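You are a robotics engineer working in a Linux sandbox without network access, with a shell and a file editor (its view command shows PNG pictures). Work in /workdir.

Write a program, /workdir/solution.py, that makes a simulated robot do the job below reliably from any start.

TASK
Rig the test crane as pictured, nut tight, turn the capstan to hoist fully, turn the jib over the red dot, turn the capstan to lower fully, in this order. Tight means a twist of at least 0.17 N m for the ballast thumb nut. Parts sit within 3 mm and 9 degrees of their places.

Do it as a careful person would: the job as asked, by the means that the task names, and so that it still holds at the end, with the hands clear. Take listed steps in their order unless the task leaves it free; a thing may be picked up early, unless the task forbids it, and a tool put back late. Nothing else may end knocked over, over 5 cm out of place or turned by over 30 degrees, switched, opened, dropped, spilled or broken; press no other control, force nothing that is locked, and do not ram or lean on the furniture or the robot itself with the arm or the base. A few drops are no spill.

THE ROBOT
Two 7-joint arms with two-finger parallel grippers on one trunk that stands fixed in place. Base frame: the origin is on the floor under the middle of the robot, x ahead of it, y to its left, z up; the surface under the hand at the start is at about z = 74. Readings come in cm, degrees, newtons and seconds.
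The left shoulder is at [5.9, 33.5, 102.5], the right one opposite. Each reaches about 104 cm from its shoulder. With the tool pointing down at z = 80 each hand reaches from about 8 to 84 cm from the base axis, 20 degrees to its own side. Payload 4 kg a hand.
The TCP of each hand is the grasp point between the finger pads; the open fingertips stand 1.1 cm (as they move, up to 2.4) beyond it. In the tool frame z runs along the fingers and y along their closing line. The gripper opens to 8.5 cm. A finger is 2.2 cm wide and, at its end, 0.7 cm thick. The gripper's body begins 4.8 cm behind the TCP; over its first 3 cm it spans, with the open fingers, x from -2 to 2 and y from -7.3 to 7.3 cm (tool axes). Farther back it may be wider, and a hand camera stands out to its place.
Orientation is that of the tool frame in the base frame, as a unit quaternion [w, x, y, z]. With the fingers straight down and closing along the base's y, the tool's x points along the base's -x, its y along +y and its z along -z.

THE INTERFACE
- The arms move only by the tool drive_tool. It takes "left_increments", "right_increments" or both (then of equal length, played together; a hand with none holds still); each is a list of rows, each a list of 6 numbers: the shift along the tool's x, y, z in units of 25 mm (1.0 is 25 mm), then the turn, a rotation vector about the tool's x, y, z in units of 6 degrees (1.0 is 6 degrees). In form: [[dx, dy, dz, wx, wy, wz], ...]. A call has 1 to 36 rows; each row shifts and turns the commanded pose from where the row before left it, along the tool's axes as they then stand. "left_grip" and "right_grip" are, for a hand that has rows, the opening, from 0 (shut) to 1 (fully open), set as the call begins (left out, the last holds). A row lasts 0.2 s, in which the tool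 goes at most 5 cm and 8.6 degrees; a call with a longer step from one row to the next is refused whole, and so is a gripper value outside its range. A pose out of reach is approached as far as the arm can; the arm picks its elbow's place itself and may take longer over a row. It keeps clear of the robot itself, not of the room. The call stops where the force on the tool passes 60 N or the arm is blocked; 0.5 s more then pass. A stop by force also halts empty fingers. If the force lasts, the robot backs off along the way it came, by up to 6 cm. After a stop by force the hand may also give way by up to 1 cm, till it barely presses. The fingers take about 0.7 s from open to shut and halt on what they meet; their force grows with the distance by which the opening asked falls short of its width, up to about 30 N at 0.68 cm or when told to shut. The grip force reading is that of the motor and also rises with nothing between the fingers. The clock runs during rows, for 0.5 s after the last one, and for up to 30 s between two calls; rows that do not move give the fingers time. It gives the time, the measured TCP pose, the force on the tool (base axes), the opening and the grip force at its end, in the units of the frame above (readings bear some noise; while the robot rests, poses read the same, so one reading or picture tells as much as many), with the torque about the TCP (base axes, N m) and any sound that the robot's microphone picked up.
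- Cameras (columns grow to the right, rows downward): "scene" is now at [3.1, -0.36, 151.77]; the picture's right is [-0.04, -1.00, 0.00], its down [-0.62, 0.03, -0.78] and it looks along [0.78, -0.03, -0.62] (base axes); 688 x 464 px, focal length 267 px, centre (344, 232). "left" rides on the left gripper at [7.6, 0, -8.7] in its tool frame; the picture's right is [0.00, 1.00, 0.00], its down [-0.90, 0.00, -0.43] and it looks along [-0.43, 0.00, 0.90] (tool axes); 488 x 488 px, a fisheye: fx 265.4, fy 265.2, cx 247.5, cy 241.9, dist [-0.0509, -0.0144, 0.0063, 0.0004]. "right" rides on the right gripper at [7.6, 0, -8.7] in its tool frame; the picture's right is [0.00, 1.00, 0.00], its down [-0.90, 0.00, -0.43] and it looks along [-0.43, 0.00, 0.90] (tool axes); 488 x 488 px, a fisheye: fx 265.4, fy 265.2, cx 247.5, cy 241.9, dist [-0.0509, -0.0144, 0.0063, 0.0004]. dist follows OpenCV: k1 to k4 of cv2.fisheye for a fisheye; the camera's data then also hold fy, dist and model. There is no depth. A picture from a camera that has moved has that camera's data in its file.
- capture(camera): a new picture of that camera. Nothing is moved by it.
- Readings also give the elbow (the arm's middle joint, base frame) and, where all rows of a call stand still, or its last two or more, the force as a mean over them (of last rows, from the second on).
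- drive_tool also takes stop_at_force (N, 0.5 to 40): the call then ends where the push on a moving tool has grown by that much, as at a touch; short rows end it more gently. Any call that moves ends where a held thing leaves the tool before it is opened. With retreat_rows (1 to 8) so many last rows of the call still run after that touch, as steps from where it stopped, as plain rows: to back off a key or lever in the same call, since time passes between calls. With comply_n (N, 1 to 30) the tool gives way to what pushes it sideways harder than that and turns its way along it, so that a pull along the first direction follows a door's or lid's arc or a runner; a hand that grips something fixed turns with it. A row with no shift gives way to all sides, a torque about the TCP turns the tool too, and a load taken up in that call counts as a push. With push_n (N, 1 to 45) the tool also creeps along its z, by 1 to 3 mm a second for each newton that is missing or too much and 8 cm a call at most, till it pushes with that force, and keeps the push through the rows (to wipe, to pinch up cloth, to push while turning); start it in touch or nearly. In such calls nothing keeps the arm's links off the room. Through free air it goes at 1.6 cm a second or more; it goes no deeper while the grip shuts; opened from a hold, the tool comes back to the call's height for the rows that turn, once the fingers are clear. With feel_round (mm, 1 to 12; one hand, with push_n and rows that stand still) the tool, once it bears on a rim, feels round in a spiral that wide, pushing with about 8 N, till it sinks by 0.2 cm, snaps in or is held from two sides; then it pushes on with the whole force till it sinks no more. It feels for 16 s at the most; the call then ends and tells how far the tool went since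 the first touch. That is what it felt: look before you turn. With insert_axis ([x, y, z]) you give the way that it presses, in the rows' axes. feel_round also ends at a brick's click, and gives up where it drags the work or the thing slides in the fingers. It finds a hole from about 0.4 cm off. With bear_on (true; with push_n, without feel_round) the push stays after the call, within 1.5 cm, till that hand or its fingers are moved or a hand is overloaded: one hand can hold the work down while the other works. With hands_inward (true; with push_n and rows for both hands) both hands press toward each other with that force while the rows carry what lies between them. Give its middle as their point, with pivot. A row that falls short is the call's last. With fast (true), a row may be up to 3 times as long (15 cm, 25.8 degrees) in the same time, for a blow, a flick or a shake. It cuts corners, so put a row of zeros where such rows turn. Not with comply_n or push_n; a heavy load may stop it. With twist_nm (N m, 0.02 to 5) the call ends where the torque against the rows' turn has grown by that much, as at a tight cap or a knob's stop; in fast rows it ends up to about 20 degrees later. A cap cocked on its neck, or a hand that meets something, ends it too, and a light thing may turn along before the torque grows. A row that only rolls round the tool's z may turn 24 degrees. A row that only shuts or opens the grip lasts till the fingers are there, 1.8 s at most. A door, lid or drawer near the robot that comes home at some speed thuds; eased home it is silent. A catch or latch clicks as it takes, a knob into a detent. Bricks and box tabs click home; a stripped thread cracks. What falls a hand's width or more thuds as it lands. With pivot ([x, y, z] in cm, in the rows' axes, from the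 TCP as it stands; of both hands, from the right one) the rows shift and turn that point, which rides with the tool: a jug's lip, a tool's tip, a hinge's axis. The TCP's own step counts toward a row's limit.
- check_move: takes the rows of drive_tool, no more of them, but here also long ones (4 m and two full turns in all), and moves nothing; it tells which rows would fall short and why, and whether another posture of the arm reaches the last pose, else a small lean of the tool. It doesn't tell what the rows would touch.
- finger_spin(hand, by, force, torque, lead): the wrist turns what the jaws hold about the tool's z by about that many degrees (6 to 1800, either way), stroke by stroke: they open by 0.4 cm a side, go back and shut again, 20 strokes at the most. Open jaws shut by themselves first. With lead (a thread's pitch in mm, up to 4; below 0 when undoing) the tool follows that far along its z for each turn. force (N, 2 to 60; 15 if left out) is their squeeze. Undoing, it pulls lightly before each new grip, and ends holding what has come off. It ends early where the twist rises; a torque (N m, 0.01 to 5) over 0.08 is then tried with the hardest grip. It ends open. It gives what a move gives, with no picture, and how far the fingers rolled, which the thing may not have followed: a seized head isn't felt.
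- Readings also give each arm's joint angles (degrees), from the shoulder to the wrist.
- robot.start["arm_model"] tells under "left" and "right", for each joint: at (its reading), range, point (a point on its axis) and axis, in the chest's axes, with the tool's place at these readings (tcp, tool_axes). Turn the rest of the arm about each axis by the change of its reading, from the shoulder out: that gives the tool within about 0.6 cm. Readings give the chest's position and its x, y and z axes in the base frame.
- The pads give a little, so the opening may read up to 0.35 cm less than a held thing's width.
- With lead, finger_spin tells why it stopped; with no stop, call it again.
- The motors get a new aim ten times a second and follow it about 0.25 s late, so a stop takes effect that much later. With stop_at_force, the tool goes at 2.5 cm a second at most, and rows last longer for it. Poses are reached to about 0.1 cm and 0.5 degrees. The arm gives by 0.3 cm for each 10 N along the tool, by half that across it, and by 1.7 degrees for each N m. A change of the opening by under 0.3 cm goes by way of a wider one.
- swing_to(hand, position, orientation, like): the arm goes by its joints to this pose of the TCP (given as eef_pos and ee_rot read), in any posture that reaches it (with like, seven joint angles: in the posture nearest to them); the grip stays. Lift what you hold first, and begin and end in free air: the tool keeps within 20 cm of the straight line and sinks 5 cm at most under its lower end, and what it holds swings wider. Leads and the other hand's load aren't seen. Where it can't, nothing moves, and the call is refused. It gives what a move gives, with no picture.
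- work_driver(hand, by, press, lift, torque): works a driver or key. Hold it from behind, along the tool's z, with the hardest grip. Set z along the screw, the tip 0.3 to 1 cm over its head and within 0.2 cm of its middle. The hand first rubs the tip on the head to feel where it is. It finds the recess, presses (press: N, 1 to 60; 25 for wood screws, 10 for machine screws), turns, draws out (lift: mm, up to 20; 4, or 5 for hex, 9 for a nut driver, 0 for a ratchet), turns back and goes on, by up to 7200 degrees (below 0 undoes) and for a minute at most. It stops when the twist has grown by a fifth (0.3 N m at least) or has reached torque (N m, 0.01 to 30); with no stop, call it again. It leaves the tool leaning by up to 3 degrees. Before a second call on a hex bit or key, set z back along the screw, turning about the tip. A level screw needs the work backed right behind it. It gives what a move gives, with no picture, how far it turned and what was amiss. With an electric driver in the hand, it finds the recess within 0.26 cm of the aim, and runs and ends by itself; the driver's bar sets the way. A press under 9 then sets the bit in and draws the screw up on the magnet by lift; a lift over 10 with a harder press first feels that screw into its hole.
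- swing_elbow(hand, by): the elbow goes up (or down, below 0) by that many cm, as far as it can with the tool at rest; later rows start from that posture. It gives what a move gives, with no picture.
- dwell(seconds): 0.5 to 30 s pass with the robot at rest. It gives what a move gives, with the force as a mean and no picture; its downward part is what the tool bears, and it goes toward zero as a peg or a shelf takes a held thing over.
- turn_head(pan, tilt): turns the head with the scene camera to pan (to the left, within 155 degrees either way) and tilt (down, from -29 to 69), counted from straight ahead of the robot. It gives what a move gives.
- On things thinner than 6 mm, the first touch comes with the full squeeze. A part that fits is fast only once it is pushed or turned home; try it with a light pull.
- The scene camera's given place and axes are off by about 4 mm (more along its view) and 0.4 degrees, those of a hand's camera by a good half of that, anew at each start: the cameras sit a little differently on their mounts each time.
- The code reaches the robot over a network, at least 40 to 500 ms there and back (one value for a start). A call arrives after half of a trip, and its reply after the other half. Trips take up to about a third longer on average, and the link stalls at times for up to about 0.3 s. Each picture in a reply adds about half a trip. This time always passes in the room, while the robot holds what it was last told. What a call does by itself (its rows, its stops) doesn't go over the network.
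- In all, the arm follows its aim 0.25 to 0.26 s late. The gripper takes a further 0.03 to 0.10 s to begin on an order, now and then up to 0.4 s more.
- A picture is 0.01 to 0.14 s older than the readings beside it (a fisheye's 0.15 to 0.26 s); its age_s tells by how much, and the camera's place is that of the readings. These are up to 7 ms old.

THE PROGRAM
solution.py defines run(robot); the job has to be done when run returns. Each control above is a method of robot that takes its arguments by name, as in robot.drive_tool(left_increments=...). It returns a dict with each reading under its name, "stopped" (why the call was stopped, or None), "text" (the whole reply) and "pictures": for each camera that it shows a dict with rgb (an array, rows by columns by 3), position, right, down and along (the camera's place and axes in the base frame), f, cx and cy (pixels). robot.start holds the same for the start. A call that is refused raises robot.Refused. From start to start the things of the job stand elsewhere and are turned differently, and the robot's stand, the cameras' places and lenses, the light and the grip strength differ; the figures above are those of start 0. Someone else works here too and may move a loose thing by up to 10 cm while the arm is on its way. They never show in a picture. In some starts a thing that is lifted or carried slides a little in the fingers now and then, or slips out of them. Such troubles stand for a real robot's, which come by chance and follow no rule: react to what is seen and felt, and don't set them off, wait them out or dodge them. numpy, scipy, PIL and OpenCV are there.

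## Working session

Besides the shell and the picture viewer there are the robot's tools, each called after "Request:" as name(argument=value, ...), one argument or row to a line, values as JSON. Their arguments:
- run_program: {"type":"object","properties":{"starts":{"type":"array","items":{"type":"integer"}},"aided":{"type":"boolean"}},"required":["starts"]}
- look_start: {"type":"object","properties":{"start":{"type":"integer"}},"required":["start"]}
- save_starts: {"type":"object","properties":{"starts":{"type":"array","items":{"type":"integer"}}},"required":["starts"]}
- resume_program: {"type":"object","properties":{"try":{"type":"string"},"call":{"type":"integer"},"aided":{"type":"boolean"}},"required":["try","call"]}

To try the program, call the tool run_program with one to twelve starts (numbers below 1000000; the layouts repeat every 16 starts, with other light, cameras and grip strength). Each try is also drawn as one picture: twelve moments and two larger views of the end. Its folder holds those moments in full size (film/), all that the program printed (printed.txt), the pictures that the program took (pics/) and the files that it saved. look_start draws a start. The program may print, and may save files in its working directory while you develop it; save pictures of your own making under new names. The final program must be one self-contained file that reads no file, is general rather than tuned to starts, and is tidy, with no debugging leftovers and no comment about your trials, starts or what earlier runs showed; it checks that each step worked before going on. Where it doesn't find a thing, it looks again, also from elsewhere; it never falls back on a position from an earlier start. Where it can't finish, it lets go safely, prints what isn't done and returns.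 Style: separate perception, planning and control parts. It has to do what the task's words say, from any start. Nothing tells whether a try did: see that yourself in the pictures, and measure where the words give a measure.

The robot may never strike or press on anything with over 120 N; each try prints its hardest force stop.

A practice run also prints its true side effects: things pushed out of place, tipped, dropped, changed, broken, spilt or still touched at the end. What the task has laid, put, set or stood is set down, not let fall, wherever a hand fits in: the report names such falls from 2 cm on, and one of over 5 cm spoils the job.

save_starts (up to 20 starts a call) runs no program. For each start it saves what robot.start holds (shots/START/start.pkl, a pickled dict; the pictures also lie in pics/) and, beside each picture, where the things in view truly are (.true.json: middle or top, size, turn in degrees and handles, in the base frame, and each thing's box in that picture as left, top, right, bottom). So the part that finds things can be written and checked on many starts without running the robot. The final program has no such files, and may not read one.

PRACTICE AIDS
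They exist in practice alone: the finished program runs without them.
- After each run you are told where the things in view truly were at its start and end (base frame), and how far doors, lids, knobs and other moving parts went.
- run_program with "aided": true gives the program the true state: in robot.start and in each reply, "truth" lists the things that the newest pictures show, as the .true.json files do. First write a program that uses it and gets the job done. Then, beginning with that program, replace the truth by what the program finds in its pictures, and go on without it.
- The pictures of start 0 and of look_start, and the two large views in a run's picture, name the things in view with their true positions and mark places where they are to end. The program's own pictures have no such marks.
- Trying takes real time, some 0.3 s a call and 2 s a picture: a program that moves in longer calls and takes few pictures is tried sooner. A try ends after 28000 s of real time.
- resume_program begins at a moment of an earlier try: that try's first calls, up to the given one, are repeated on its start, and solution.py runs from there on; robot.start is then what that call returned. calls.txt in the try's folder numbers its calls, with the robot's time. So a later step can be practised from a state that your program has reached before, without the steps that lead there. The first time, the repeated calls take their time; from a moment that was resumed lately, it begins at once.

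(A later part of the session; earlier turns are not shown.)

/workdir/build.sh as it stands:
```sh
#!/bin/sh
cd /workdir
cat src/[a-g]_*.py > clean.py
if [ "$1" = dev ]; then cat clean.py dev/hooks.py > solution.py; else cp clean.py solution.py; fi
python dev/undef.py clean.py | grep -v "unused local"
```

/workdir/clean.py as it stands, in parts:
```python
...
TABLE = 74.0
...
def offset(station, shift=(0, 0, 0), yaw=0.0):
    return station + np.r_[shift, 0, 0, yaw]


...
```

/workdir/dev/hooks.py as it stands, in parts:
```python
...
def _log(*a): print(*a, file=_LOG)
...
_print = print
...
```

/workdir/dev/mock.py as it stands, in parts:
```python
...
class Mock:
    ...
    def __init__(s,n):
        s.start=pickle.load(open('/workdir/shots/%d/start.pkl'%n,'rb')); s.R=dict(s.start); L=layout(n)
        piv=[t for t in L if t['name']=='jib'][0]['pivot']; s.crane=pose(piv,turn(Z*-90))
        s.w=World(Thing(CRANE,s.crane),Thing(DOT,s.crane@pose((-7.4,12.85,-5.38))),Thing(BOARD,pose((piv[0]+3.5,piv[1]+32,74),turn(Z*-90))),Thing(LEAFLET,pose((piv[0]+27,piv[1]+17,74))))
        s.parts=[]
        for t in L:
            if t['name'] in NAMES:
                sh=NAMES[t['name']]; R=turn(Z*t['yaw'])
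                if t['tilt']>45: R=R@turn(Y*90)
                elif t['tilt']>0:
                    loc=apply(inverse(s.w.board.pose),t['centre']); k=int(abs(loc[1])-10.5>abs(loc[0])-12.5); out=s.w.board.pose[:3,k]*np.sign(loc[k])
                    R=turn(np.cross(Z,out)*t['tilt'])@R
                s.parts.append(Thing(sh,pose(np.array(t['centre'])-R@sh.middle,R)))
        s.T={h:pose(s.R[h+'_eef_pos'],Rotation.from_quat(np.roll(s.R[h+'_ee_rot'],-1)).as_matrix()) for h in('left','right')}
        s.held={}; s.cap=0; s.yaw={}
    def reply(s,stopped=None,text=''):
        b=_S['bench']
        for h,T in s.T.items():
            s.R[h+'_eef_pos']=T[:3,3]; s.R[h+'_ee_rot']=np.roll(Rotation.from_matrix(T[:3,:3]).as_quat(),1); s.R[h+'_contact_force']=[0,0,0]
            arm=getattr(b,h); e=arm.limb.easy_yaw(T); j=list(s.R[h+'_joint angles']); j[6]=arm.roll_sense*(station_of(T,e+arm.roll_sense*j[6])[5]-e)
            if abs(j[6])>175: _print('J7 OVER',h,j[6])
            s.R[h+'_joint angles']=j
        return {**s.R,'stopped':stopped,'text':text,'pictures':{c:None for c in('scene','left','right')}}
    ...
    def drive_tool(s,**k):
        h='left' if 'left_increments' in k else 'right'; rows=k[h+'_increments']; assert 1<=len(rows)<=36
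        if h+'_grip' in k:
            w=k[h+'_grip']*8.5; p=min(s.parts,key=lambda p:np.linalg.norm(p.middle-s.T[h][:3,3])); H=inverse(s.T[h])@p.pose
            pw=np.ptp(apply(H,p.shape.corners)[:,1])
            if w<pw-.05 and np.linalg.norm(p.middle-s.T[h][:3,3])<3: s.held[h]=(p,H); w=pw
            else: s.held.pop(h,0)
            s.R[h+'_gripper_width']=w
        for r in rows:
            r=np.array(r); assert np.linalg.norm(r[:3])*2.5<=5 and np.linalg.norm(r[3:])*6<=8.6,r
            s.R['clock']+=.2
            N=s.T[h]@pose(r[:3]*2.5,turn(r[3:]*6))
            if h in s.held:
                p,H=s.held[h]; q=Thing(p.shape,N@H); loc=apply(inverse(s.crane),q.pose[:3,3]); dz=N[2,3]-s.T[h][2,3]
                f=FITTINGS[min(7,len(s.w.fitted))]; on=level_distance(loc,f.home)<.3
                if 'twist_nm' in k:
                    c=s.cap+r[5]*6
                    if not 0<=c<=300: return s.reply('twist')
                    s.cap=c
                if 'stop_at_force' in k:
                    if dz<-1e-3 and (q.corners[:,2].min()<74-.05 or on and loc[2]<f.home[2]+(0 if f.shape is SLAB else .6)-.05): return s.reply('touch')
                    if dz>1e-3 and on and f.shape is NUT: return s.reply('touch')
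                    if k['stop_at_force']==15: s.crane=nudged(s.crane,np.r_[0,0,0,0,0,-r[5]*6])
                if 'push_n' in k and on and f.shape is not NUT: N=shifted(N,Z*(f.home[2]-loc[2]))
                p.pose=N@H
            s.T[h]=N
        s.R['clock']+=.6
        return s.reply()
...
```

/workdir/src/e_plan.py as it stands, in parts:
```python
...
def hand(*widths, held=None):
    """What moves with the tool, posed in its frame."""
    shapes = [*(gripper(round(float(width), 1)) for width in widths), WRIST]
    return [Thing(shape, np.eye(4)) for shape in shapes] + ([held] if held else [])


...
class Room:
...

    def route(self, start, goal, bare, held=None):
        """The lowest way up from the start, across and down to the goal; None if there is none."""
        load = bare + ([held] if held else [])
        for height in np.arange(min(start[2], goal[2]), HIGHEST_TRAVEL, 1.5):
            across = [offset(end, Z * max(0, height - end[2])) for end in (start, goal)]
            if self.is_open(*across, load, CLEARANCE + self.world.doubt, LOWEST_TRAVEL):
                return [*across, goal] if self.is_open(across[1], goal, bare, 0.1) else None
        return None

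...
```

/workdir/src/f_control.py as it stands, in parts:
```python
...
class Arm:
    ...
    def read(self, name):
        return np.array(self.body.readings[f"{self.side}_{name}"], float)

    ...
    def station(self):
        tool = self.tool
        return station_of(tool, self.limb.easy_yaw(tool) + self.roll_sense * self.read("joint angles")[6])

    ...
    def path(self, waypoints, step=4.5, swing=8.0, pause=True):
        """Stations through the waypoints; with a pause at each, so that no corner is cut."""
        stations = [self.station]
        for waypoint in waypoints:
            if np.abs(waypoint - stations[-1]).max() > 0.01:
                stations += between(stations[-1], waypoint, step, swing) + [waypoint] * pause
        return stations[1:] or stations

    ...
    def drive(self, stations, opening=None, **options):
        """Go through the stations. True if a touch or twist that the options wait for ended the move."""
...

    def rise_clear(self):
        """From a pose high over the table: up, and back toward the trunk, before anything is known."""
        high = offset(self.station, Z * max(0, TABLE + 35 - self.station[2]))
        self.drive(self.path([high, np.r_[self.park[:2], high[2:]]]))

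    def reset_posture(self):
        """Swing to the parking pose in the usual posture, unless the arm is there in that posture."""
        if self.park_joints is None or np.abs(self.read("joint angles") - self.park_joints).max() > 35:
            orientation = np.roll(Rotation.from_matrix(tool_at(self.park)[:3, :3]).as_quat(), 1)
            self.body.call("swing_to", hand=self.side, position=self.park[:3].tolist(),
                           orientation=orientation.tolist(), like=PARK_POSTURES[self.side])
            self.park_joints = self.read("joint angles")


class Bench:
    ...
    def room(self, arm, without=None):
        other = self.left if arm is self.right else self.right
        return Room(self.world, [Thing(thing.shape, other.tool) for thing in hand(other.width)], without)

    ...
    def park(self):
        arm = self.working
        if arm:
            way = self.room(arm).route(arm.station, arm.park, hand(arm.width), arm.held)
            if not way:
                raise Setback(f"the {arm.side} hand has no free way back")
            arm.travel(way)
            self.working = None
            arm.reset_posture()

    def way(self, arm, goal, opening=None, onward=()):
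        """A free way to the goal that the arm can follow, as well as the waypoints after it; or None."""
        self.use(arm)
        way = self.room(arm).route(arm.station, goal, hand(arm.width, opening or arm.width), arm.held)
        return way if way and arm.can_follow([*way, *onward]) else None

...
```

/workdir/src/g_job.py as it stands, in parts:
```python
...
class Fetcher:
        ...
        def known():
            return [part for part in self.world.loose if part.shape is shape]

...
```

```bash
cd /workdir && sed -i 's/piv\[0\]+27,piv\[1\]+17/piv[0]+31,piv[1]+16/' dev/mock.py && python - <<'E'
s=open('src/f_control.py').read()
old=s[s.index('    def rise_clear(self):'):s.index('    def reset_posture')]
new='''    def rise_clear(self):
        """From a pose high over the table: up, and back toward the trunk, before anything is known."""
        high = offset(self.station, Z * max(0, TABLE + 35 - self.station[2]))
        self.drive(self.path([high, np.r_[self.park[:2], high[2], self.park[3:]]]))

'''
open('src/f_control.py','w').write(s.replace(old,new))
E
./build.sh dev; export OMP_NUM_THREADS=1 OPENBLAS_NUM_THREADS=1; for i in 0 1 2 3 4 5 6 7 8 9 10 11 12 13 14 15; do echo "== $i"; python dev/mock.py $i | grep -v "Now " | uniq -f1 | head -8; done
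```

```text
unused globals ['run']
long lines []
== 0
8 parts
566 Setback: the right hand has no free way to its aim.
576 Not done: turning the jib and all after it, since the right hand has no free way to its aim.
579 calls 545 pics 108 cpu 38
== 1
8 parts
580 Setback: the right hand has no free way to its aim.
587 Not done: turning the jib and all after it, since the right hand has no free way to its aim.
590 calls 543 pics 108 cpu 39
== 2
8 parts
J7 OVER right 235.55792734255735
J7 OVER right 415.5369964632697
287 Traceback (most recent call last):
  File "solution.py", line 2037, in run
  File "solution.py", line 1950, in run
  File "solution.py", line 1936, in job
  File "solution.py", line 1475, in persist
== 3
8 parts
J7 OVER right 238.60501864586536
J7 OVER right 418.5828096693366
275 Traceback (most recent call last):
  File "solution.py", line 2037, in run
  File "solution.py", line 1950, in run
  File "solution.py", line 1936, in job
  File "solution.py", line 1475, in persist
== 4
8 parts
J7 OVER right 238.45321546542425
J7 OVER right 238.4532154654242
J7 OVER right 418.42406380963905
267 Traceback (most recent call last):
  File "solution.py", line 2037, in run
  File "solution.py", line 1950, in run
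  File "solution.py", line 1936, in job
== 5
8 parts
J7 OVER right -187.3904593834539
J7 OVER right -363.0170026569879
J7 OVER right -280.9997761377643
J7 OVER right -349.08054227949077
J7 OVER right -299.8668917414886
J7 OVER right -382.87634342351583
J7 OVER right -220.95556449590225
== 6
8 parts
J7 OVER right -186.40451730571897
J7 OVER right -363.17755626342444
J7 OVER right -317.07625664570696
J7 OVER right -377.3384525631826
J7 OVER right -302.46832686229584
J7 OVER right -385.1876510524213
J7 OVER right -223.32140149131885
== 7
8 parts
701 Setback: the right hand has no free way to its aim.
709 Not done: turning the jib and all after it, since the right hand has no free way to its aim.
712 calls 617 pics 121 cpu 43
== 8
8 parts
J7 OVER right 231.58048304567984
J7 OVER right 411.55732925949354
284 Traceback (most recent call last):
  File "solution.py", line 2037, in run
  File "solution.py", line 1950, in run
  File "solution.py", line 1936, in job
  File "solution.py", line 1475, in persist
== 9
8 parts
580 Setback: the right hand has no free way to its aim.
587 Not done: turning the jib and all after it, since the right hand has no free way to its aim.
590 calls 575 pics 114 cpu 34
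== 10
8 parts
J7 OVER right 238.40909059538353
J7 OVER right 418.3867875248832
276 Traceback (most recent call last):
  File "solution.py", line 2037, in run
  File "solution.py", line 1950, in run
  File "solution.py", line 1936, in job
  File "solution.py", line 1475, in persist
== 11
8 parts
J7 OVER right -279.5919349596245
J7 OVER right -356.8062608772744
J7 OVER right -293.87696272601903
J7 OVER right -372.3220748126788
J7 OVER right -294.1127068292909
J7 OVER right -372.47888646538024
J7 OVER right -294.2474043886316
== 12
8 parts
J7 OVER right 231.65733789470028
J7 OVER right 411.6342331232828
253 Traceback (most recent call last):
  File "solution.py", line 2037, in run
  File "solution.py", line 1950, in run
  File "solution.py", line 1936, in job
  File "solution.py", line 1475, in persist
== 13
8 parts
J7 OVER right 235.50542381395366
J7 OVER right 415.4844808145756
267 Traceback (most recent call last):
  File "solution.py", line 2037, in run
  File "solution.py", line 1950, in run
  File "solution.py", line 1936, in job
  File "solution.py", line 1475, in persist
== 14
8 parts
J7 OVER left -233.46124347553717
J7 OVER left -312.26344764687434
J7 OVER left -234.1603423989241
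J7 OVER left -306.56285090779954
J7 OVER left -234.66672945259643
92 Traceback (most recent call last):
  File "solution.py", line 2037, in run
== 15
8 parts
J7 OVER right -224.70171601813502
J7 OVER right -314.9729955436374
J7 OVER right -211.8024252738408
J7 OVER right -291.4352937425154
J7 OVER right -213.63539229233407
J7 OVER right -292.0623949841702
J7 OVER right -213.8486124579003
```

```bash
cd /workdir && python - <<'E'
s=open('dev/mock.py').read()
s=s.replace("            s.T[h]=N\n","            s.T[h]=N; s.reply()\n").replace("_print('J7 OVER',h,j[6])","_log('J7 OVER',h,j[6]); s.over=getattr(s,'over',0)+1")
s+="_print('over',getattr(M,'over',0))\n"
open('dev/mock.py','w').write(s)
E
export OMP_NUM_THREADS=1 OPENBLAS_NUM_THREADS=1; python dev/mock.py 2; grep -n -m3 -B3 "J7 OVER" /tmp/mock/log.txt | cut -c1-250; grep -v check_move /tmp/mock/log.txt | cut -c1-150 | head -120
```

```text
8 parts
0 Now finding the crane.
61 Now fitting the ballast slab.
114 Now fitting the ballast slab.
166 Now fitting the ballast slab.
229 Now fitting the thumb nut.
292 Now fitting the engine hood.
357 Now fitting the exhaust stack.
423 Now fitting the cab.
488 Now fitting the capstan knob.
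546 Now hoisting.
605 Now turning the jib.
610 Setback: the right hand has no free way to its aim.
614 Setback: the right hand has no free way to its aim.
618 Setback: the right hand has no free way to its aim.
618 Not done: turning the jib and all after it, since the right hand has no free way to its aim.
621 calls 573 pics 114 cpu 44
over 0
##### Now finding the crane.
1 t=6.0 cpu=0.0 find_fixtures>rise_clear drive_tool l increm=27 -> [34.0, 42.0, 109.0, -0.0, -0.0, -0.0] F[0.0, 0.0, 0.0] M[0.0, 0.02, -0.03] w8.50 j[
2 t=6.0 cpu=0.0 find_fixtures>reset_posture swing_to l positi=[34.0, 42.0, 104.0] -> [34.0, 42.0, 104.0, 0.0, -0.0, 0.0] F[0.0, 0.0, 0.0] M[0.0, 0.02,
3 t=11.8 cpu=0.0 find_fixtures>rise_clear drive_tool r increm=26 -> [34.0, -42.0, 109.0, -0.0, -0.0, -0.0] F[0.0, 0.0, 0.0] M[0.01, 0.02, 0.01] w8.50 
4 t=11.8 cpu=0.0 find_fixtures>reset_posture swing_to r positi=[34.0, -42.0, 104.0] -> [34.0, -42.0, 104.0, 0.0, -0.0, -0.0] F[0.0, 0.0, 0.0] M[0.01, 
6 t=14.8 cpu=0.0 calibrate>views>travel drive_tool r increm=12 grip=0.12 -> [62.24, -18.66, 107.46, -0.0, -0.0, -6.1] F[0.0, 0.0, 0.0] M[0.01, 0.02, 0
7 t=16.0 cpu=0.0 calibrate>views>travel drive_tool r increm=3 -> [62.24, -18.66, 102.96, 0.0, -0.0, -6.1] F[0.0, 0.0, 0.0] M[0.01, 0.02, 0.01] w1.00 j
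8 t=16.0 cpu=0.0 calibrate>views>look capture r  PIC 1
10 t=17.8 cpu=0.0 calibrate>views>travel drive_tool r increm=6 grip=0.12 -> [59.89, -0.51, 103.83, 6.08, -13.71, -6.1] F[0.0, 0.0, 0.0] M[0.01, 0.02, 
11 t=17.8 cpu=0.0 calibrate>views>look capture r  PIC 2
13 t=21.2 cpu=0.0 calibrate>views>travel drive_tool r increm=14 grip=0.12 -> [54.54, -6.78, 97.57, -0.0, 0.0, -96.1] F[0.0, 0.0, 0.0] M[0.01, 0.02, 0.
14 t=21.2 cpu=0.0 calibrate>views>look capture r  PIC 3
16 t=23.0 cpu=0.0 calibrate>views>travel drive_tool r increm=6 grip=0.12 -> [66.26, -5.89, 99.23, 6.08, -13.71, -66.1] F[0.0, 0.0, 0.0] M[0.01, 0.02, 
17 t=23.0 cpu=0.0 calibrate>views>look capture r  PIC 4
19 t=27.8 cpu=0.0 calibrate>views>travel drive_tool r increm=21 grip=0.12 -> [53.74, -7.87, 99.37, -0.0, 0.0, 83.9] F[0.0, 0.0, 0.0] M[0.01, 0.02, 0.0
20 t=27.8 cpu=0.0 calibrate>views>look capture r  PIC 5
22 t=30.4 cpu=0.0 calibrate>views>travel drive_tool r increm=10 grip=0.12 -> [54.34, -17.21, 96.94, 6.08, -13.71, 143.9] F[0.0, 0.0, 0.0] M[0.01, 0.02
23 t=30.4 cpu=0.0 calibrate>views>look capture r  PIC 6
25 t=32.0 cpu=0.0 calibrate>views>travel drive_tool r increm=5 grip=0.12 -> [62.39, -2.77, 95.83, 6.08, -13.71, 173.9] F[0.0, 0.0, 0.0] M[0.01, 0.02, 
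26 t=32.0 cpu=0.0 calibrate>views>look capture r  PIC 7
28 t=35.4 cpu=0.0 calibrate>views>travel drive_tool r increm=14 grip=0.12 -> [69.37, -10.95, 94.87, 0.0, 0.0, 83.9] F[0.0, 0.0, 0.0] M[0.01, 0.02, 0.0
29 t=35.4 cpu=0.0 calibrate>views>look capture r  PIC 8
30 t=39.0 cpu=0.1 views>use>park>travel drive_tool r increm=15 -> [34.0, -42.0, 104.0, 0.0, 0.0, 0.0] F[0.0, 0.0, 0.0] M[0.01, 0.02, 0.01] w1.00 j[-5,
32 t=41.8 cpu=0.0 calibrate>views>travel drive_tool l increm=11 grip=0.12 -> [56.56, 15.74, 93.56, -0.0, -0.0, -72.92] F[0.0, 0.0, 0.0] M[0.0, 0.02, -
33 t=41.8 cpu=0.0 calibrate>views>look capture l  PIC 9
35 t=43.6 cpu=0.0 calibrate>views>travel drive_tool l increm=6 grip=0.12 -> [68.69, 27.46, 94.44, -3.35, -14.62, -42.92] F[0.0, 0.0, 0.0] M[0.0, 0.02,
36 t=43.6 cpu=0.0 calibrate>views>look capture l  PIC 10
38 t=47.8 cpu=0.0 calibrate>views>travel drive_tool l increm=18 grip=0.12 -> [56.31, 22.56, 93.56, -0.0, -0.0, 77.08] F[0.0, 0.0, 0.0] M[0.0, 0.02, -0
39 t=47.8 cpu=0.0 calibrate>views>look capture l  PIC 11
41 t=49.6 cpu=0.0 calibrate>views>travel drive_tool l increm=6 grip=0.12 -> [69.06, 14.33, 95.32, -3.35, -14.62, 47.08] F[0.0, 0.0, 0.0] M[0.0, 0.02, 
42 t=49.6 cpu=0.0 calibrate>views>look capture l  PIC 12
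44 t=51.2 cpu=0.0 calibrate>views>travel drive_tool l increm=5 grip=0.12 -> [68.18, 14.51, 92.81, 0.0, -0.0, 68.36] F[0.0, 0.0, 0.0] M[0.0, 0.02, -0.0
45 t=51.2 cpu=0.0 calibrate>views>look capture l  PIC 13
47 t=52.8 cpu=0.0 search>views>travel drive_tool l increm=5 grip=0.12 -> [56.85, 21.86, 92.07, 0.0, -0.0, 77.08] F[0.0, 0.0, 0.0] M[0.0, 0.02, -0.03] 
48 t=52.8 cpu=0.0 search>views>look capture l  PIC 14
50 t=53.8 cpu=0.0 search>views>travel drive_tool l increm=2 grip=0.12 -> [57.01, 18.42, 92.07, -0.0, 0.0, 73.53] F[0.0, 0.0, 0.0] M[0.0, 0.02, -0.03] 
51 t=53.8 cpu=0.0 search>views>look capture l  PIC 15
53 t=55.4 cpu=0.0 search>views>travel drive_tool l increm=5 grip=0.12 -> [56.56, 32.04, 92.07, 0.0, 0.0, 88.25] F[0.0, 0.0, 0.0] M[0.0, 0.02, -0.03] w
54 t=55.4 cpu=0.0 search>views>look capture l  PIC 16
56 t=57.0 cpu=0.0 search>views>travel drive_tool l increm=5 grip=0.12 -> [59.32, 17.08, 91.47, 0.0, -0.0, 98.09] F[0.0, 0.0, 0.0] M[0.0, 0.02, -0.03] 
57 t=57.0 cpu=0.0 search>views>look capture l  PIC 17
59 t=58.6 cpu=0.0 search>views>travel drive_tool l increm=5 grip=0.12 -> [69.02, 18.8, 88.46, -3.41, -14.61, 76.85] F[0.0, 0.0, 0.0] M[0.0, 0.02, -0.0
60 t=58.6 cpu=0.0 search>views>look capture l  PIC 18
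62 t=60.0 cpu=0.0 search>views>travel drive_tool l increm=4 grip=0.12 -> [68.62, 32.08, 88.46, -0.36, -15.0, 88.61] F[0.0, 0.0, 0.0] M[0.0, 0.02, -0.0
63 t=60.0 cpu=0.0 search>views>look capture l  PIC 19
65 t=61.4 cpu=0.0 search>views>travel drive_tool l increm=4 grip=0.12 -> [59.45, 31.36, 91.47, 0.0, -0.0, 87.61] F[0.0, 0.0, 0.0] M[0.0, 0.02, -0.03] 
66 t=61.4 cpu=0.0 search>views>look capture l  PIC 20
##### Now fitting the ballast slab.
68 t=63.6 cpu=0.0 fetch>inspect>views>travel drive_tool l increm=8 grip=0.12 -> [53.15, 5.71, 84.38, 0.0, -0.0, 95.15] F[0.0, 0.0, 0.0] M[0.0, 0.02, -
69 t=63.6 cpu=0.0 fetch>inspect>views>look capture l  PIC 21
71 t=65.2 cpu=0.0 fetch>inspect>views>travel drive_tool l increm=5 grip=0.12 -> [66.6, 6.93, 84.38, 0.0, 0.0, 95.15] F[0.0, 0.0, 0.0] M[0.0, 0.02, -0.
72 t=65.2 cpu=0.0 fetch>inspect>views>look capture l  PIC 22
74 t=66.4 cpu=0.0 fetch>relay>pick>travel drive_tool l increm=3 grip=0.94 -> [59.24, 8.92, 82.49, -6.44, -4.76, 103.45] F[0.0, 0.0, 0.0] M[0.0, 0.02, 
75 t=67.4 cpu=0.0 fetch>relay>pick>travel drive_tool l increm=2 -> [59.24, 8.92, 80.99, -6.44, -4.76, 103.45] F[0.0, 0.0, 0.0] M[0.0, 0.02, -0.03] w8.
76 t=67.4 cpu=0.0 fetch>relay>pick>look capture l  PIC 23
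77 t=68.4 cpu=0.0 fetch>relay>pick>settle drive_tool l increm=2 -> [59.32, 8.81, 80.0, -6.44, -4.76, 103.45] F[0.0, 0.0, 0.0] M[0.0, 0.02, -0.03] w8.0
78 t=70.6 cpu=0.0 fetch>relay>pick>feel drive_tool l increm=8 stop_a=4.0 -> [59.57, 8.47, 77.03, -6.44, -4.76, 103.45] F[0.0, 0.0, 0.0] M[0.0, 0.02, -
79 t=71.4 cpu=0.0 relay>pick>grip>set_fingers drive_tool l increm=1 grip=0.0 -> [59.57, 8.47, 77.03, -6.44, -4.76, 103.45] F[0.0, 0.0, 0.0] M[0.0, 0.0
81 t=77.4 cpu=0.0 relay>set_down>go>travel drive_tool l increm=27 -> [43.79, -1.04, 83.03, 17.32, 10.0, -60.0] F[0.0, 0.0, 0.0] M[0.0, 0.02, -0.03] w5
82 t=78.4 cpu=0.0 relay>set_down>go>travel drive_tool l increm=2 -> [43.79, -1.04, 78.95, 17.32, 10.0, -60.0] F[0.0, 0.0, 0.0] M[0.0, 0.02, -0.03] w5.
83 t=81.2 cpu=0.0 fetch>relay>set_down>feel drive_tool l increm=21 stop_a=3.0 -> [43.79, -1.04, 76.47, 17.32, 10.0, -60.0] F[0.0, 0.0, 0.0] M[0.0, 0.0
84 t=82.0 cpu=0.0 relay>set_down>release>set_fingers drive_tool l increm=1 grip=0.86 -> [43.79, -1.04, 76.47, 17.32, 10.0, -60.0] F[0.0, 0.0, 0.0] M[0
85 t=83.4 cpu=0.0 fetch>relay>set_down>withdraw drive_tool l increm=4 -> [44.56, -2.38, 80.7, 17.32, 10.0, -60.0] F[0.0, 0.0, 0.0] M[0.0, 0.02, -0.03]
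86 t=87.0 cpu=0.0 views>use>park>travel drive_tool l increm=15 -> [34.0, 42.0, 104.0, 0.0, 0.0, -0.0] F[0.0, 0.0, 0.0] M[0.0, 0.02, -0.03] w7.30 j[-5,
88 t=89.8 cpu=0.0 fetch>inspect>views>travel drive_tool r increm=11 grip=0.12 -> [42.88, -7.51, 83.91, 0.0, 0.0, 11.36] F[0.0, 0.0, 0.0] M[0.01, 0.02,
89 t=89.8 cpu=0.0 fetch>inspect>views>look capture r  PIC 24
91 t=91.4 cpu=0.0 fetch>inspect>views>travel drive_tool r increm=5 grip=0.12 -> [40.22, 5.73, 83.91, 0.0, -0.0, 11.36] F[0.0, 0.0, 0.0] M[0.01, 0.02, 
92 t=91.4 cpu=0.0 fetch>inspect>views>look capture r  PIC 25
94 t=92.8 cpu=0.0 fetch>take>pick>travel drive_tool r increm=4 grip=0.61 -> [43.5, -0.5, 82.12, 0.0, 0.0, 30.0] F[0.0, 0.0, 0.0] M[0.01, 0.02, 0.01] w
95 t=93.8 cpu=0.0 fetch>take>pick>travel drive_tool r increm=2 -> [43.5, -0.5, 80.62, 0.0, 0.0, 30.0] F[0.0, 0.0, 0.0] M[0.01, 0.02, 0.01] w5.20 j[-5,
96 t=93.8 cpu=0.0 fetch>take>pick>look capture r  PIC 26
97 t=94.8 cpu=0.0 fetch>take>pick>settle drive_tool r increm=2 -> [43.5, -0.5, 79.62, 0.0, 0.0, 30.0] F[0.0, 0.0, 0.0] M[0.01, 0.02, 0.01] w5.20 j[-5,
98 t=97.0 cpu=0.0 fetch>take>pick>feel drive_tool r increm=8 stop_a=4.0 -> [43.5, -0.5, 76.62, 0.0, 0.0, 30.0] F[0.0, 0.0, 0.0] M[0.01, 0.02, 0.01] w5
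99 t=97.8 cpu=0.0 take>pick>grip>set_fingers drive_tool r increm=1 grip=0.0 -> [43.5, -0.5, 76.62, 0.0, 0.0, 30.0] F[0.0, 0.0, 0.0] M[0.01, 0.02, 0.01
101 t=100.4 cpu=0.0 fit>line_up>views>travel drive_tool r increm=10 -> [60.81, -10.89, 96.65, -0.0, -0.0, -2.02] F[0.0, 0.0, 0.0] M[0.01, 0.02, 0.01] 
102 t=100.4 cpu=0.0 fit>line_up>views>look capture r  PIC 27
104 t=101.8 cpu=0.0 fit>line_up>go>travel drive_tool r increm=4 -> [62.5, -3.52, 90.37, 0.0, -0.0, -0.0] F[0.0, 0.0, 0.0] M[0.01, 0.02, 0.01] w3.00 j[
105 t=102.8 cpu=0.0 fit>line_up>go>travel drive_tool r increm=2 -> [62.5, -3.52, 88.87, 0.0, -0.0, 0.0] F[0.0, 0.0, 0.0] M[0.01, 0.02, 0.01] w3.00 j[-
106 t=102.8 cpu=0.0 fit>line_up>look capture r  PIC 28
107 t=103.8 cpu=0.0 fit>insert>settle drive_tool r increm=2 -> [62.5, -3.52, 88.02, 0.0, -0.0, 0.0] F[0.0, 0.0, 0.0] M[0.01, 0.02, 0.01] w3.00 j[-5, 1
108 t=108.8 cpu=0.0 insert>engage>lower>feel drive_tool r increm=26 stop_a=4.0 -> [62.5, -3.52, 83.28, 0.0, -0.0, 0.0] F[0.0, 0.0, 0.0] M[0.01, 0.02, 
   * lower -0.005210888078195808
   * engage True
109 t=109.6 cpu=0.0 fit>release>set_fingers drive_tool r increm=1 grip=0.45 -> [62.5, -3.52, 83.28, 0.0, -0.0, 0.0] F[0.0, 0.0, 0.0] M[0.01, 0.02, 0.0
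110 t=111.0 cpu=0.0 fit>withdraw drive_tool r increm=4 -> [62.5, -3.52, 87.78, 0.0, -0.0, 0.0] F[0.0, 0.0, 0.0] M[0.01, 0.02, 0.01] w3.80 j[-5, 19, -4
112 t=112.6 cpu=0.0 fit>gap_on_peg>views>travel drive_tool r increm=5 grip=0.12 -> [60.27, -10.2, 94.86, -0.0, -0.0, -2.02] F[0.0, 0.0, 0.0] M[0.01, 0
113 t=112.6 cpu=0.0 fit>gap_on_peg>views>look capture r  PIC 29
115 t=114.2 cpu=0.0 fit>gap_on_peg>views>travel drive_tool r increm=5 grip=0.12 -> [57.58, 1.51, 94.86, -0.0, -0.0, 27.98] F[0.0, 0.0, 0.0] M[0.01, 0.
116 t=114.2 cpu=0.0 fit>gap_on_peg>views>look capture r  PIC 30
   * gap_on_peg 0.0
##### Now fitting the ballast slab.
117 t=117.4 cpu=0.1 views>use>park>travel drive_tool r increm=13 -> [34.0, -42.0, 104.0, -0.0, -0.0, 0.0] F[0.0, 0.0, 0.0] M[0.01, 0.02, 0.01] w1.00 j
119 t=119.6 cpu=0.0 fetch>inspect>views>travel drive_tool l increm=8 grip=0.12 -> [48.66, 27.36, 84.28, 0.0, 0.0, 15.67] F[0.0, 0.0, 0.0] M[0.0, 0.02,
120 t=119.6 cpu=0.0 fetch>inspect>views>look capture l  PIC 31
122 t=121.2 cpu=0.0 fetch>inspect>views>travel drive_tool l increm=5 grip=0.12 -> [52.31, 14.36, 84.28, 0.0, 0.0, 15.67] F[0.0, 0.0, 0.0] M[0.0, 0.02,
123 t=121.2 cpu=0.0 fetch>inspect>views>look capture l  PIC 32
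125 t=122.4 cpu=0.0 fetch>relay>pick>travel drive_tool l increm=3 grip=0.94 -> [52.31, 21.81, 82.03, -4.21, -0.92, 24.63] F[0.0, 0.0, 0.0] M[0.0, 0.02
126 t=123.4 cpu=0.0 fetch>relay>pick>travel drive_tool l increm=2 -> [52.31, 21.81, 80.53, -4.21, -0.92, 24.63] F[0.0, 0.0, 0.0] M[0.0, 0.02, -0.03] w
127 t=123.4 cpu=0.0 fetch>relay>pick>look capture l  PIC 33
128 t=124.4 cpu=0.0 fetch>relay>pick>settle drive_tool l increm=2 -> [52.33, 21.73, 79.54, -4.21, -0.92, 24.63] F[0.0, 0.0, 0.0] M[0.0, 0.02, -0.03] w
129 t=126.6 cpu=0.0 fetch>relay>pick>feel drive_tool l increm=8 stop_a=4.0 -> [52.38, 21.51, 76.54, -4.21, -0.92, 24.63] F[0.0, 0.0, 0.0] M[0.0, 0.02,
130 t=127.4 cpu=0.0 relay>pick>grip>set_fingers drive_tool l increm=1 grip=0.0 -> [52.38, 21.51, 76.54, -4.21, -0.92, 24.63] F[0.0, 0.0, 0.0] M[0.0, 0
132 t=131.2 cpu=0.0 relay>set_down>go>travel drive_tool l increm=16 -> [43.63, -0.73, 82.54, 8.66, 5.0, -60.0] F[0.0, 0.0, 0.0] M[0.0, 0.02, -0.03] w5
133 t=132.2 cpu=0.0 relay>set_down>go>travel drive_tool l increm=2 -> [43.63, -0.73, 78.67, 8.66, 5.0, -60.0] F[0.0, 0.0, 0.0] M[0.0, 0.02, -0.03] w5.
134 t=134.8 cpu=0.0 fetch>relay>set_down>feel drive_tool l increm=20 stop_a=3.0 -> [43.63, -0.73, 76.27, 8.66, 5.0, -60.0] F[0.0, 0.0, 0.0] M[0.0, 0.0
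135 t=135.6 cpu=0.0 relay>set_down>release>set_fingers drive_tool l increm=1 grip=0.86 -> [43.63, -0.73, 76.27, 8.66, 5.0, -60.0] F[0.0, 0.0, 0.0] M[0
136 t=137.0 cpu=0.0 fetch>relay>set_down>withdraw drive_tool l increm=4 -> [44.03, -1.41, 80.7, 8.66, 5.0, -60.0] F[0.0, 0.0, 0.0] M[0.0, 0.02, -0.03]
137 t=140.6 cpu=0.1 views>use>park>travel drive_tool l increm=15 -> [34.0, 42.0, 104.0, 0.0, -0.0, 0.0] F[0.0, 0.0, 0.0] M[0.0, 0.02, -0.03] w7.30 j[-
139 t=143.4 cpu=0.0 fetch>inspect>views>travel drive_tool r increm=11 grip=0.12 -> [42.88, -7.51, 84.02, -0.0, -0.0, 11.36] F[0.0, 0.0, 0.0] M[0.01, 0
140 t=143.4 cpu=0.0 fetch>inspect>views>look capture r  PIC 34
142 t=145.0 cpu=0.0 fetch>inspect>views>travel drive_tool r increm=5 grip=0.12 -> [40.22, 5.73, 84.02, 0.0, -0.0, 11.36] F[0.0, 0.0, 0.0] M[0.01, 0.02
143 t=145.0 cpu=0.0 fetch>inspect>views>look capture r  PIC 35
145 t=146.4 cpu=0.0 fetch>take>pick>travel drive_tool r increm=4 grip=0.61 -> [43.5, -0.5, 82.23, 0.0, 0.0, 30.0] F[0.0, 0.0, 0.0] M[0.01, 0.02, 0.01]
146 t=147.4 cpu=0.0 fetch>take>pick>travel drive_tool r increm=2 -> [43.5, -0.5, 80.73, 0.0, 0.0, 30.0] F[0.0, 0.0, 0.0] M[0.01, 0.02, 0.01] w5.20 j[-
147 t=147.4 cpu=0.0 fetch>take>pick>look capture r  PIC 36
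148 t=148.4 cpu=0.0 fetch>take>pick>settle drive_tool r increm=2 -> [43.5, -0.5, 79.73, 0.0, 0.0, 30.0] F[0.0, 0.0, 0.0] M[0.01, 0.02, 0.01] w5.20 j[-
149 t=150.6 cpu=0.0 fetch>take>pick>feel drive_tool r increm=8 stop_a=4.0 -> [43.5, -0.5, 76.73, 0.0, 0.0, 30.0] F[0.0, 0.0, 0.0] M[0.01, 0.02, 0.01] 
150 t=151.4 cpu=0.0 take>pick>grip>set_fingers drive_tool r increm=1 grip=0.0 -> [43.5, -0.5, 76.73, 0.0, 0.0, 30.0] F[0.0, 0.0, 0.0] M[0.01, 0.02, 0.
152 t=154.0 cpu=0.0 fit>line_up>views>travel drive_tool r increm=10 -> [60.81, -10.89, 96.65, -0.0, 0.0, -2.02] F[0.0, 0.0, 0.0] M[0.01, 0.02, 0.01] w
153 t=154.0 cpu=0.0 fit>line_up>views>look capture r  PIC 37
```

```bash
cd /workdir && python - <<'E'
s=open('src/e_plan.py').read()
old=s[s.index('    def route(self'):s.index('        for height in np.arange(min(start')]
new='''    def route(self, start, goal, load, bare):
        """The lowest way up from the start, across with the load, and down to the goal, where only the
        bare hand has to keep clear; None if there is none."""
'''
open('src/e_plan.py','w').write(s.replace(old,new))
s=open('src/f_control.py').read()
s=s.replace("route(arm.station, arm.park, hand(arm.width), arm.held)","route(arm.station, arm.park, hand(arm.width, held=arm.held), [])")
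s=s.replace('''        way = self.room(arm).route(arm.station, goal, hand(arm.width, opening or arm.width), arm.held)
''','''        opening = opening or arm.width
        way = self.room(arm).route(arm.station, goal, hand(arm.width, opening, held=arm.held), hand(opening))
''')
open('src/f_control.py','w').write(s)
E
./build.sh dev; export OMP_NUM_THREADS=1 OPENBLAS_NUM_THREADS=1; sed -i 's#/tmp/mock#/tmp/mock%s#g; s#'"'"'/tmp/mock%s'"'"'#'"'"'/tmp/mock%s'"'"'%sys.argv[1]#g' dev/mock.py; seq 0 15 | xargs -P2 -I{} sh -c 'python dev/mock.py {} | grep -v "Now " | uniq -f1 | head -8 | sed "s/^/{}: /"'
```

```text
unused globals ['run']
long lines []
1: 8 parts
1: 627 Setback: the fingers missed the capstan knob.
1: 670 Not done: lowering and all after it, since the fingers missed the capstan knob.
1: 673 calls 609 pics 118 cpu 47
1: over 0
0: 8 parts
0: 613 Setback: the fingers missed the capstan knob.
0: 662 Not done: lowering and all after it, since the fingers missed the capstan knob.
0: 665 calls 613 pics 118 cpu 49
0: over 0
2: 8 parts
2: 657 Setback: the fingers missed the capstan knob.
2: 701 Not done: lowering and all after it, since the fingers missed the capstan knob.
2: 704 calls 639 pics 124 cpu 48
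2: over 0
3: 8 parts
3: 619 Setback: the fingers missed the capstan knob.
3: 668 Not done: lowering and all after it, since the fingers missed the capstan knob.
3: 671 calls 613 pics 118 cpu 47
3: over 0
4: 8 parts
4: 595 Setback: the fingers missed the capstan knob.
4: 643 Not done: lowering and all after it, since the fingers missed the capstan knob.
4: 646 calls 593 pics 115 cpu 43
4: over 0
5: 8 parts
5: 576 Setback: the fingers missed the capstan knob.
5: 626 Not done: lowering and all after it, since the fingers missed the capstan knob.
5: 629 calls 598 pics 117 cpu 45
5: over 32
6: 8 parts
6: 591 Setback: the fingers missed the capstan knob.
6: 639 Not done: lowering and all after it, since the fingers missed the capstan knob.
6: 642 calls 595 pics 116 cpu 44
6: over 32
7: 8 parts
7: 748 Setback: the fingers missed the capstan knob.
7: 792 Not done: lowering and all after it, since the fingers missed the capstan knob.
7: 795 calls 683 pics 131 cpu 53
7: over 0
8: 8 parts
8: 637 Setback: the fingers missed the capstan knob.
8: 685 Not done: lowering and all after it, since the fingers missed the capstan knob.
8: 688 calls 633 pics 121 cpu 47
8: over 0
9: 8 parts
9: 625 Setback: the fingers missed the capstan knob.
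9: 674 Not done: lowering and all after it, since the fingers missed the capstan knob.
9: 677 calls 643 pics 124 cpu 45
9: over 0
10: 8 parts
10: 658 Setback: the fingers missed the capstan knob.
10: 708 Not done: lowering and all after it, since the fingers missed the capstan knob.
10: 711 calls 644 pics 124 cpu 46
10: over 95
11: 8 parts
11: 612 Setback: the fingers missed the capstan knob.
11: 661 Not done: lowering and all after it, since the fingers missed the capstan knob.
11: 664 calls 597 pics 117 cpu 40
11: over 0
13: 8 parts
13: 609 Setback: the fingers missed the capstan knob.
13: 653 Not done: lowering and all after it, since the fingers missed the capstan knob.
13: 656 calls 597 pics 118 cpu 35
13: over 0
12: 8 parts
12: 619 Setback: the fingers missed the capstan knob.
12: 667 Not done: lowering and all after it, since the fingers missed the capstan knob.
12: 670 calls 617 pics 118 cpu 39
12: over 0
15: 8 parts
15: 655 Setback: the fingers missed the capstan knob.
15: 704 Not done: lowering and all after it, since the fingers missed the capstan knob.
15: 707 calls 645 pics 124 cpu 42
15: over 0
14: 8 parts
14: 657 Setback: the fingers missed the capstan knob.
14: 700 Not done: lowering and all after it, since the fingers missed the capstan knob.
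14: 703 calls 639 pics 124 cpu 44
14: over 0
```

```bash
cd /workdir && for i in 5 6 10; do echo == $i; awk '/J7 OVER/{if(!p){print prev; print}; p=1; next} {if(p)print; p=0; prev=$0}' /tmp/mock$i/log.txt | cut -c1-200 | head -12; done; grep -c "relay>pick>grip" /tmp/mock*/log.txt
```

```text
== 5
##### Now finding the crane.
J7 OVER right -187.3904593834539
1 t=5.8 cpu=0.0 find_fixtures>rise_clear drive_tool l increm=26 -> [34.0, 42.0, 109.0, 0.0, -0.0, 0.0] F[0.0, 0.0, 0.0] M[0.0, 0.0, -0.01] w8.50 j[14, 20, -24, 75, 8, 85, -3] 
1 t=5.8 cpu=0.0 find_fixtures>rise_clear drive_tool l increm=26 -> [34.0, 42.0, 109.0, 0.0, -0.0, 0.0] F[0.0, 0.0, 0.0] M[0.0, 0.0, -0.01] w8.50 j[14, 20, -24, 75, 8, 85, -3] 
J7 OVER right -187.3904593834539
2 t=5.8 cpu=0.0 find_fixtures>reset_posture swing_to l positi=[34.0, 42.0, 104.0] -> [34.0, 42.0, 104.0, 0.0, -0.0, -0.0] F[0.0, 0.0, 0.0] M[0.0, 0.0, -0.01] w8.50 j[-5, 20, -30, 83, 9, 80, -3] 
2 t=5.8 cpu=0.0 find_fixtures>reset_posture swing_to l positi=[34.0, 42.0, 104.0] -> [34.0, 42.0, 104.0, 0.0, -0.0, -0.0] F[0.0, 0.0, 0.0] M[0.0, 0.0, -0.01] w8.50 j[-5, 20, -30, 83, 9, 80, -3] 
J7 OVER right -186.89416312228897
3 t=11.8 cpu=0.0 find_fixtures>rise_clear drive_tool r increm=27 -> [34.0, -42.0, 109.0, -0.0, -0.0, 0.0] F[0.0, 0.0, 0.0] M[0.0, 0.0, 0.01] w8.50 j[39, 36, 80, 90, -36, 83, -3] 
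== 6
##### Now finding the crane.
J7 OVER right -186.40451730571897
1 t=5.8 cpu=0.0 find_fixtures>rise_clear drive_tool l increm=26 -> [34.0, 42.0, 109.0, -0.0, 0.0, 0.0] F[0.0, 0.0, 0.0] M[-0.01, 0.0, 0.02] w8.50 j[3, 17, -31, 83, 9, 81, -3] 
1 t=5.8 cpu=0.0 find_fixtures>rise_clear drive_tool l increm=26 -> [34.0, 42.0, 109.0, -0.0, 0.0, 0.0] F[0.0, 0.0, 0.0] M[-0.01, 0.0, 0.02] w8.50 j[3, 17, -31, 83, 9, 81, -3] 
J7 OVER right -186.40451730571897
2 t=5.8 cpu=0.0 find_fixtures>reset_posture swing_to l positi=[34.0, 42.0, 104.0] -> [34.0, 42.0, 104.0, 0.0, -0.0, -0.0] F[0.0, 0.0, 0.0] M[-0.01, 0.0, 0.02] w8.50 j[-5, 20, -30, 83, 9, 80, -3] 
2 t=5.8 cpu=0.0 find_fixtures>reset_posture swing_to l positi=[34.0, 42.0, 104.0] -> [34.0, 42.0, 104.0, 0.0, -0.0, -0.0] F[0.0, 0.0, 0.0] M[-0.01, 0.0, 0.02] w8.50 j[-5, 20, -30, 83, 9, 80, -3] 
J7 OVER right -185.88220338925066
3 t=11.8 cpu=0.0 find_fixtures>rise_clear drive_tool r increm=27 -> [34.0, -42.0, 109.0, -0.0, -0.0, 0.0] F[0.0, 0.0, 0.0] M[0.01, 0.02, 0.01] w8.50 j[27, 30, 56, 83, -25, 79, -3] 
== 10
289 t=298.6 cpu=0.3 set_down>go>way>can_follow check_move l increm=12 every row is in reach
J7 OVER left -181.12312069330738
290 t=306.4 cpu=0.0 relay>set_down>go>travel drive_tool l increm=36 -> [53.3, 3.82, 84.5, -11.5, -30.91, 55.18] F[0.0, 0.0, 0.0] M[-0.03, 0.0, -0.02] w5.00 j[-5, 20, -30, 83, 9, 80, -181] 
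290 t=306.4 cpu=0.0 relay>set_down>go>travel drive_tool l increm=36 -> [53.3, 3.82, 84.5, -11.5, -30.91, 55.18] F[0.0, 0.0, 0.0] M[-0.03, 0.0, -0.02] w5.00 j[-5, 20, -30, 83, 9, 80, -181] 
J7 OVER left -192.4613301234897
291 t=310.0 cpu=0.0 relay>set_down>go>travel drive_tool l increm=15 -> [42.61, -4.99, 84.5, -20.0, -34.64, 150.0] F[0.0, 0.0, 0.0] M[-0.03, 0.0, -0.02] w5.00 j[-5, 20, -30, 83, 9, 80, -324] 
291 t=310.0 cpu=0.0 relay>set_down>go>travel drive_tool l increm=15 -> [42.61, -4.99, 84.5, -20.0, -34.64, 150.0] F[0.0, 0.0, 0.0] M[-0.03, 0.0, -0.02] w5.00 j[-5, 20, -30, 83, 9, 80, -324] 
J7 OVER left -332.54500738361264
292 t=311.2 cpu=0.0 relay>set_down>go>travel drive_tool l increm=3 -> [42.61, -4.99, 78.94, -20.0, -34.64, 510.0] F[0.0, 0.0, 0.0] M[-0.03, 0.0, -0.02] w5.00 j[-5, 20, -30, 83, 9, 80, -338] 
292 t=311.2 cpu=0.0 relay>set_down>go>travel drive_tool l increm=3 -> [42.61, -4.99, 78.94, -20.0, -34.64, 510.0] F[0.0, 0.0, 0.0] M[-0.03, 0.0, -0.02] w5.00 j[-5, 20, -30, 83, 9, 80, -338] 
J7 OVER left -336.170582198489
293 t=317.4 cpu=0.1 fetch>relay>set_down>feel drive_tool l increm=36 stop_a=3.0 -> [42.61, -4.99, 78.09, -20.0, -34.64, 432.86] F[0.0, 0.0, 0.0] M[-0.03, 0.0, -0.02] w5.00 j[-5, 20, -30, 83, 9, 80, -2
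/tmp/mock/log.txt:8
/tmp/mock0/log.txt:7
/tmp/mock1/log.txt:7
/tmp/mock10/log.txt:8
/tmp/mock11/log.txt:6
/tmp/mock12/log.txt:7
/tmp/mock13/log.txt:6
/tmp/mock14/log.txt:8
/tmp/mock15/log.txt:8
/tmp/mock2/log.txt:8
/tmp/mock3/log.txt:7
/tmp/mock4/log.txt:6
/tmp/mock5/log.txt:6
/tmp/mock6/log.txt:6
/tmp/mock7/log.txt:10
/tmp/mock8/log.txt:8
/tmp/mock9/log.txt:8
```

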